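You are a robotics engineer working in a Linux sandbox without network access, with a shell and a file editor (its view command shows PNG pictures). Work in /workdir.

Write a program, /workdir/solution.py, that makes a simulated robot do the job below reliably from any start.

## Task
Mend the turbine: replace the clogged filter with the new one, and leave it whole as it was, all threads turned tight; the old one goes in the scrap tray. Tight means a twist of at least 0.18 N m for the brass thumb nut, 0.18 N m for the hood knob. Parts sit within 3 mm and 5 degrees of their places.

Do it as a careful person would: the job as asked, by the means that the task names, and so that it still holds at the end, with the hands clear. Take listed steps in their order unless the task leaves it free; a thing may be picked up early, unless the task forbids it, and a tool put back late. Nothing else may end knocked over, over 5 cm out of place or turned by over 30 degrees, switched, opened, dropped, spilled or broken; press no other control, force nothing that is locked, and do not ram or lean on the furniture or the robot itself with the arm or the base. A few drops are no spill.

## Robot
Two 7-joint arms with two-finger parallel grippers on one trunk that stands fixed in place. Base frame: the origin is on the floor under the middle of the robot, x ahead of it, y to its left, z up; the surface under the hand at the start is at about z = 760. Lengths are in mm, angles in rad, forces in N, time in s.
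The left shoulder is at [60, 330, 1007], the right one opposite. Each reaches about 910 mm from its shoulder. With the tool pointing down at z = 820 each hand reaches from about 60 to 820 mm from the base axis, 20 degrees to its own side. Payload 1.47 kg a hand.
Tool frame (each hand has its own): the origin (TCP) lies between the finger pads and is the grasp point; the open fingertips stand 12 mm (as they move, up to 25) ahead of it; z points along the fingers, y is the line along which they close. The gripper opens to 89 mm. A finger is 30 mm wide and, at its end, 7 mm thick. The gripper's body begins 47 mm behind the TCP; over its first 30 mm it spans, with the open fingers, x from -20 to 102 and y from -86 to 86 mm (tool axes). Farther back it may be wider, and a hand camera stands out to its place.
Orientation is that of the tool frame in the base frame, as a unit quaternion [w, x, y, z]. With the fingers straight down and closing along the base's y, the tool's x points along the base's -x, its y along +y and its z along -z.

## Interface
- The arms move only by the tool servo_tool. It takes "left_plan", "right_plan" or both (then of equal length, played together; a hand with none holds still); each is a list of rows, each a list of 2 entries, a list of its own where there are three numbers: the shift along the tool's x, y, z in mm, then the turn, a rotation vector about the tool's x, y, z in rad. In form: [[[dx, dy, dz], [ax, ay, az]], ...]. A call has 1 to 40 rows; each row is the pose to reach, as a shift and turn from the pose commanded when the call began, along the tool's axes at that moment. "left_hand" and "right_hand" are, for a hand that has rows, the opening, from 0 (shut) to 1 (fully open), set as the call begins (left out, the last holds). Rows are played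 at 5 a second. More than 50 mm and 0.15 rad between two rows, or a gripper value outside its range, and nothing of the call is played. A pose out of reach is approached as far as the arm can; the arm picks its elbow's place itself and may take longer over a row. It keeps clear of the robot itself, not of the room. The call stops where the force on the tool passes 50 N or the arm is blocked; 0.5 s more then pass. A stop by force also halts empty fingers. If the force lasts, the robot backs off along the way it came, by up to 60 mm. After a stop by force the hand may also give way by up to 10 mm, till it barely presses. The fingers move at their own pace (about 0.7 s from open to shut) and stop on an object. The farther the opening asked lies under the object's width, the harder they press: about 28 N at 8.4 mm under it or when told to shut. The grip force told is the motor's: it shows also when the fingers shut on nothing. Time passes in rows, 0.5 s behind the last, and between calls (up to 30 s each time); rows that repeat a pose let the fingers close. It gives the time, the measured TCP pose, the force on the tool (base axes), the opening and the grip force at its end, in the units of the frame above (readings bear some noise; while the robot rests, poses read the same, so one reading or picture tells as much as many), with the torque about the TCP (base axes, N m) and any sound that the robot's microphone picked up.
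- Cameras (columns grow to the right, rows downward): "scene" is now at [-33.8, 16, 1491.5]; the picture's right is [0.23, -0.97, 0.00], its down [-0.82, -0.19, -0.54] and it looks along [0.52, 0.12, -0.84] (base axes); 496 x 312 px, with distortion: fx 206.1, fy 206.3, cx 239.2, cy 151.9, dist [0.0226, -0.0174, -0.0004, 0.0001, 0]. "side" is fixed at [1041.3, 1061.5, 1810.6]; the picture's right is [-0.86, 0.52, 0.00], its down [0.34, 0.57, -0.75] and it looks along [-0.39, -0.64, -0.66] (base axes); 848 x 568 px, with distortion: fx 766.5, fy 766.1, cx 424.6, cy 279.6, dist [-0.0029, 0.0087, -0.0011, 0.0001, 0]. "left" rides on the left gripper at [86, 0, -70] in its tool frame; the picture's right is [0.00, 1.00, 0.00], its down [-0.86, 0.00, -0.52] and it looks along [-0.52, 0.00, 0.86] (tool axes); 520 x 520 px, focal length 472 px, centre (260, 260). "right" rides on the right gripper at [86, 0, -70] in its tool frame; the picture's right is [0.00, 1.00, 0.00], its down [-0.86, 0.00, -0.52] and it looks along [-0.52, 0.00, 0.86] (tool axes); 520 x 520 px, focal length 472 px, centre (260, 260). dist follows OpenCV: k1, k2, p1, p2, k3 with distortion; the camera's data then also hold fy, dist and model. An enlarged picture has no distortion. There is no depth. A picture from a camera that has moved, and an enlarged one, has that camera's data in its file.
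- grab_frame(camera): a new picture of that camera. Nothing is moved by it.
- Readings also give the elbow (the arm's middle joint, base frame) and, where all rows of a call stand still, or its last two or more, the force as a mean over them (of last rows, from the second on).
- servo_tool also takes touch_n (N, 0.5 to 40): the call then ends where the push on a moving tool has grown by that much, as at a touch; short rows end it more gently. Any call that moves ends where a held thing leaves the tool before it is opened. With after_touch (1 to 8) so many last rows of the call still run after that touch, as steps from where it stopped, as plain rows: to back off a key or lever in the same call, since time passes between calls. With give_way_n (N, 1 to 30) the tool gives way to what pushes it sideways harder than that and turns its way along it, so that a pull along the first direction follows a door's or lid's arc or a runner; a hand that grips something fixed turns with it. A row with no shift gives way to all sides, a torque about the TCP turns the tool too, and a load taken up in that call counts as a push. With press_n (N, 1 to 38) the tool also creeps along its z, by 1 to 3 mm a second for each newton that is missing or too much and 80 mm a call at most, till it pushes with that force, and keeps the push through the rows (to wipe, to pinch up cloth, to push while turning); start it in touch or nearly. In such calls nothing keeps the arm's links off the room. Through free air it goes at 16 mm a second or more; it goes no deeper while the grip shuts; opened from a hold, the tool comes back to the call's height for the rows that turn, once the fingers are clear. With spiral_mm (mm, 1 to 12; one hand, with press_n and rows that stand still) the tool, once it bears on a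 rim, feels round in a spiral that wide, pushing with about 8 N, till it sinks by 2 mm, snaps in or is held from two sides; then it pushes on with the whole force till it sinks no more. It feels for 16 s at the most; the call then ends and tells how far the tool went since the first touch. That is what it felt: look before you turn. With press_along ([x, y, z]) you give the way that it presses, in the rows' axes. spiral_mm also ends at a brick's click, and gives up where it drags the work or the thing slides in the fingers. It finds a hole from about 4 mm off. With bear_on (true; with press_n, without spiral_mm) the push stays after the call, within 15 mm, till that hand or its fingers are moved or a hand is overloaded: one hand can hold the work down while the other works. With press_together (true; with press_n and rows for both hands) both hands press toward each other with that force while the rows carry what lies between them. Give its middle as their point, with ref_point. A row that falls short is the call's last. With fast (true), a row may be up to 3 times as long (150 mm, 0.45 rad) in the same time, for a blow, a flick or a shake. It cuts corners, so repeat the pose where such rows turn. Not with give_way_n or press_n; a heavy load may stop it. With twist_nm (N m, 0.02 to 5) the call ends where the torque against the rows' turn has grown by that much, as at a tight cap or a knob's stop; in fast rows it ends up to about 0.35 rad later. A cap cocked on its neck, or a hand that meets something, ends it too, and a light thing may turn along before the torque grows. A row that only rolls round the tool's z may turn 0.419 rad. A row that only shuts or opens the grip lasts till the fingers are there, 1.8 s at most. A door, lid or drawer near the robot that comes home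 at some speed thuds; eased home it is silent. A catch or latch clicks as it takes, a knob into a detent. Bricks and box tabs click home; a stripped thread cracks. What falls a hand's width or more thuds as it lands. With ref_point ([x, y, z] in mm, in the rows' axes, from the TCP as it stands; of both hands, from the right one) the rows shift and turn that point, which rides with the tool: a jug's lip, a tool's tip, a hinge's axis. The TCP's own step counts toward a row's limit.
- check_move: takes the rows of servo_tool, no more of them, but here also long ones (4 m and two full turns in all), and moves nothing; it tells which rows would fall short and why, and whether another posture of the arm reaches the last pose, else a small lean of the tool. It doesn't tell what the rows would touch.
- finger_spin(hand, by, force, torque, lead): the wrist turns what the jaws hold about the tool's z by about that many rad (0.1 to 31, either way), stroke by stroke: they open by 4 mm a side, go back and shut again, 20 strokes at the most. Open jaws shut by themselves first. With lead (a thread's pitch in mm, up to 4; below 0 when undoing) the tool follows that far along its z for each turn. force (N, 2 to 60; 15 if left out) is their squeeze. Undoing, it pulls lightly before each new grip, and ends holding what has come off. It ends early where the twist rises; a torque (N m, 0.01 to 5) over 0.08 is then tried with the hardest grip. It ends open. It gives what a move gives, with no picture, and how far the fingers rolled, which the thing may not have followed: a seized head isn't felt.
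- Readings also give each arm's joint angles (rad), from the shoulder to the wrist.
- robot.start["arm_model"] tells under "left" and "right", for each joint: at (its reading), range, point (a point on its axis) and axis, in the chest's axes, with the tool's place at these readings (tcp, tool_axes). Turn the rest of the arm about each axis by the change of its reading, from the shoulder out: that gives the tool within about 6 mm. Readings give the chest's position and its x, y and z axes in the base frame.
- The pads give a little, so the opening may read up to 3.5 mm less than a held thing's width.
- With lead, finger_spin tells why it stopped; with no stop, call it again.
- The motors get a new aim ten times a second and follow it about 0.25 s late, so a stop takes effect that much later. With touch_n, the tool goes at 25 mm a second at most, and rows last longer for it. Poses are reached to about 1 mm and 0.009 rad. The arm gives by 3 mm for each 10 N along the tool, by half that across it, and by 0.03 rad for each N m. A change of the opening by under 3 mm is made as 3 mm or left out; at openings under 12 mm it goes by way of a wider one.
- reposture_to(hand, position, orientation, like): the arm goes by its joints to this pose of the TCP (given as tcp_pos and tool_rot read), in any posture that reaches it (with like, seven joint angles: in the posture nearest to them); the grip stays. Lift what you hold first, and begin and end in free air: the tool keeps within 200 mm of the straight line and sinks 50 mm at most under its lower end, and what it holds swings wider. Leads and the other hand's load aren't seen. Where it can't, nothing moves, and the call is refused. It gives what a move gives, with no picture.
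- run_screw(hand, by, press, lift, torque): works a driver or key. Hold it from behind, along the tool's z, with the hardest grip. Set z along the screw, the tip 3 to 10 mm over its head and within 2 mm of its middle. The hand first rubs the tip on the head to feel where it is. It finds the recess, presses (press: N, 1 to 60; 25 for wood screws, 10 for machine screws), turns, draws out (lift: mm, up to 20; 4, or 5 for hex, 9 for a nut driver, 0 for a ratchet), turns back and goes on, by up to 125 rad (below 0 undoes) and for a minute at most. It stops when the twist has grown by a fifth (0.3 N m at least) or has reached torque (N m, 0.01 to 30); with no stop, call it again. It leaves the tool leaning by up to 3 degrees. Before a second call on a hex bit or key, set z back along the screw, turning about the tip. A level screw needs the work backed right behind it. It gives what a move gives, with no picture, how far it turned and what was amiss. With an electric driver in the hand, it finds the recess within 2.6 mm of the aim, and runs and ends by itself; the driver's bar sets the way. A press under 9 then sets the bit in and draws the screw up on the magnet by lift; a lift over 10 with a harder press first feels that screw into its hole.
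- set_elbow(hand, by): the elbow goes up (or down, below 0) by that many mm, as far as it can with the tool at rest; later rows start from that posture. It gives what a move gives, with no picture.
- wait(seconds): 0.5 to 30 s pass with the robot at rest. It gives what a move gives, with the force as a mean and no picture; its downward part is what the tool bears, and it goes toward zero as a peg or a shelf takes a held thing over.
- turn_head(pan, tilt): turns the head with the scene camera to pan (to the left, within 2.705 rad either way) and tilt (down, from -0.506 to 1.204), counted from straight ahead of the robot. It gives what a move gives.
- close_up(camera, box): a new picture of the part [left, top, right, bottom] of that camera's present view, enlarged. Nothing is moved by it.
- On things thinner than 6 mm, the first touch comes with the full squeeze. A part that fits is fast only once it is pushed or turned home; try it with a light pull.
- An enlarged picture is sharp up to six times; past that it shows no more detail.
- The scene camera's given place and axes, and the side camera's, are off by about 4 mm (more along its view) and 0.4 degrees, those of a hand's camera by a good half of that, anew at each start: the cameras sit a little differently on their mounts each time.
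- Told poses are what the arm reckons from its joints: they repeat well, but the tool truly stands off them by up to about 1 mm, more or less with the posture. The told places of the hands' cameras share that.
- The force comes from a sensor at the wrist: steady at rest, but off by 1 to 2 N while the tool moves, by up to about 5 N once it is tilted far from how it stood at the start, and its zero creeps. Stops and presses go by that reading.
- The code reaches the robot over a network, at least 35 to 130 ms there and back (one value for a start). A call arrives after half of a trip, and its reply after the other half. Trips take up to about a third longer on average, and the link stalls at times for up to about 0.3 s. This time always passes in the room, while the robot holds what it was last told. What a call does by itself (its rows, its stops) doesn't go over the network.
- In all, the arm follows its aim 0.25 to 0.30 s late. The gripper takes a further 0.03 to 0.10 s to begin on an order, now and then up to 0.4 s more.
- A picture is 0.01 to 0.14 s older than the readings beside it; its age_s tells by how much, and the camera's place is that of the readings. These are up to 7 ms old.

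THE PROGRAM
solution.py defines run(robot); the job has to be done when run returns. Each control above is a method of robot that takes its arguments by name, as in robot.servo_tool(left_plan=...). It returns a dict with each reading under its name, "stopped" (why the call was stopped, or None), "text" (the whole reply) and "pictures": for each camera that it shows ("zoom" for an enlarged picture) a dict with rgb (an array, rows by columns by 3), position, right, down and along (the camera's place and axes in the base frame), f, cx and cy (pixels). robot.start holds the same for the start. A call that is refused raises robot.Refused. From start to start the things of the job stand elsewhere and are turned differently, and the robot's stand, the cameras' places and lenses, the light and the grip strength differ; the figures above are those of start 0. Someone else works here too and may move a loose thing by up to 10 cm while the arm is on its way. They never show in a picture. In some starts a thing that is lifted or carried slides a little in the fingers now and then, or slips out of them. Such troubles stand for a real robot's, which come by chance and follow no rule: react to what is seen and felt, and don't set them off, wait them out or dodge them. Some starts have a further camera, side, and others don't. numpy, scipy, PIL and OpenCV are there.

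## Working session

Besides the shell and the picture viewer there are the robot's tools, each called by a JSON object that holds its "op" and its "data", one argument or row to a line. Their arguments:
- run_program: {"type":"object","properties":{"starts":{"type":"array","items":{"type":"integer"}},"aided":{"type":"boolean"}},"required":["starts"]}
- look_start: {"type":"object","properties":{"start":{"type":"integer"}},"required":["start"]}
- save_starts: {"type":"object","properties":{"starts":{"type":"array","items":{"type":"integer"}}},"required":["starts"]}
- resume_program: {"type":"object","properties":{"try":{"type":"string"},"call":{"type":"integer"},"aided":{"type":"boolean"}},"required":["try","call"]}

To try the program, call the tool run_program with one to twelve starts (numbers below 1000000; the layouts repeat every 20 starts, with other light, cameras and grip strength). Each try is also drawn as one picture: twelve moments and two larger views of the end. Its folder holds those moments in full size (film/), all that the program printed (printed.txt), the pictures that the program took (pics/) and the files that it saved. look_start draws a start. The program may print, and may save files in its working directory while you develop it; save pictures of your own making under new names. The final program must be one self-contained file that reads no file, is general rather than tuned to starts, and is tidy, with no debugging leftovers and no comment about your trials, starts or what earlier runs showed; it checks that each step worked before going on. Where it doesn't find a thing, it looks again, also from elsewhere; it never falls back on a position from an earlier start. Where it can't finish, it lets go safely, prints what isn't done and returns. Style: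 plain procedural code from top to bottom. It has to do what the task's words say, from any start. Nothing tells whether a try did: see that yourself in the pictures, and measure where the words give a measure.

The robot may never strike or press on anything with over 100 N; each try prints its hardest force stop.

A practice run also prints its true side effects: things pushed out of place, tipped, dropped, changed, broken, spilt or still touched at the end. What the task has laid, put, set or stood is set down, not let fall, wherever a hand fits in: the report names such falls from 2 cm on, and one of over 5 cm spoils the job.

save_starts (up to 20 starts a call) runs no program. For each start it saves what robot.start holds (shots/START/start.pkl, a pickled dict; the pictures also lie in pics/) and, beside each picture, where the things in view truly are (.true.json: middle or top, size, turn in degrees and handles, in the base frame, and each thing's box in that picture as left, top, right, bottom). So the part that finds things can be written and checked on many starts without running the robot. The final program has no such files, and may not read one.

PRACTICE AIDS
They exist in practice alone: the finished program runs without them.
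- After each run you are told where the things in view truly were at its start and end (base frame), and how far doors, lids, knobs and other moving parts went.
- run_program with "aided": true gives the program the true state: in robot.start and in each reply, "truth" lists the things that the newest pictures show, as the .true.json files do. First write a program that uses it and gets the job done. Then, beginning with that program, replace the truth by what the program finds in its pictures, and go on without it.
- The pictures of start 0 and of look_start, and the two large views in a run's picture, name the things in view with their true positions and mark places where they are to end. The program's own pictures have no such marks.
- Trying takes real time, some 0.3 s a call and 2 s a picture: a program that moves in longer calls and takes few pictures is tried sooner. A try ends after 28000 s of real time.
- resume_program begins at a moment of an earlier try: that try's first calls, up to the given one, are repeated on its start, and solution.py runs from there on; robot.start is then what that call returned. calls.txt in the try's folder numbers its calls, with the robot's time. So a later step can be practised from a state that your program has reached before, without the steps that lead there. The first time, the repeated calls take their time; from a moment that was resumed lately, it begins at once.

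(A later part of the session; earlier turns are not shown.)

```bash
cd /workdir && for d in runs/071_start* runs/072_start*; do cmp solution.py $d/solution.py || echo DIFF $d; done; python3 -m py_compile solution.py && wc -l solution.py && tail -n 5 solution.py
```

```text
1433 solution.py
def run(robot):
    S.update(robot=robot, reading=robot.start, worker='right', held=None, width=0.0, sighted=False, mount=np.zeros(6),
             blocked=[], loose={}, stack=['old filter', 'plate', 'nut', 'hood', 'knob'])
    S['head shift'], S['hood turn'] = np.zeros(2), 0.0
    work(STEPS)
```

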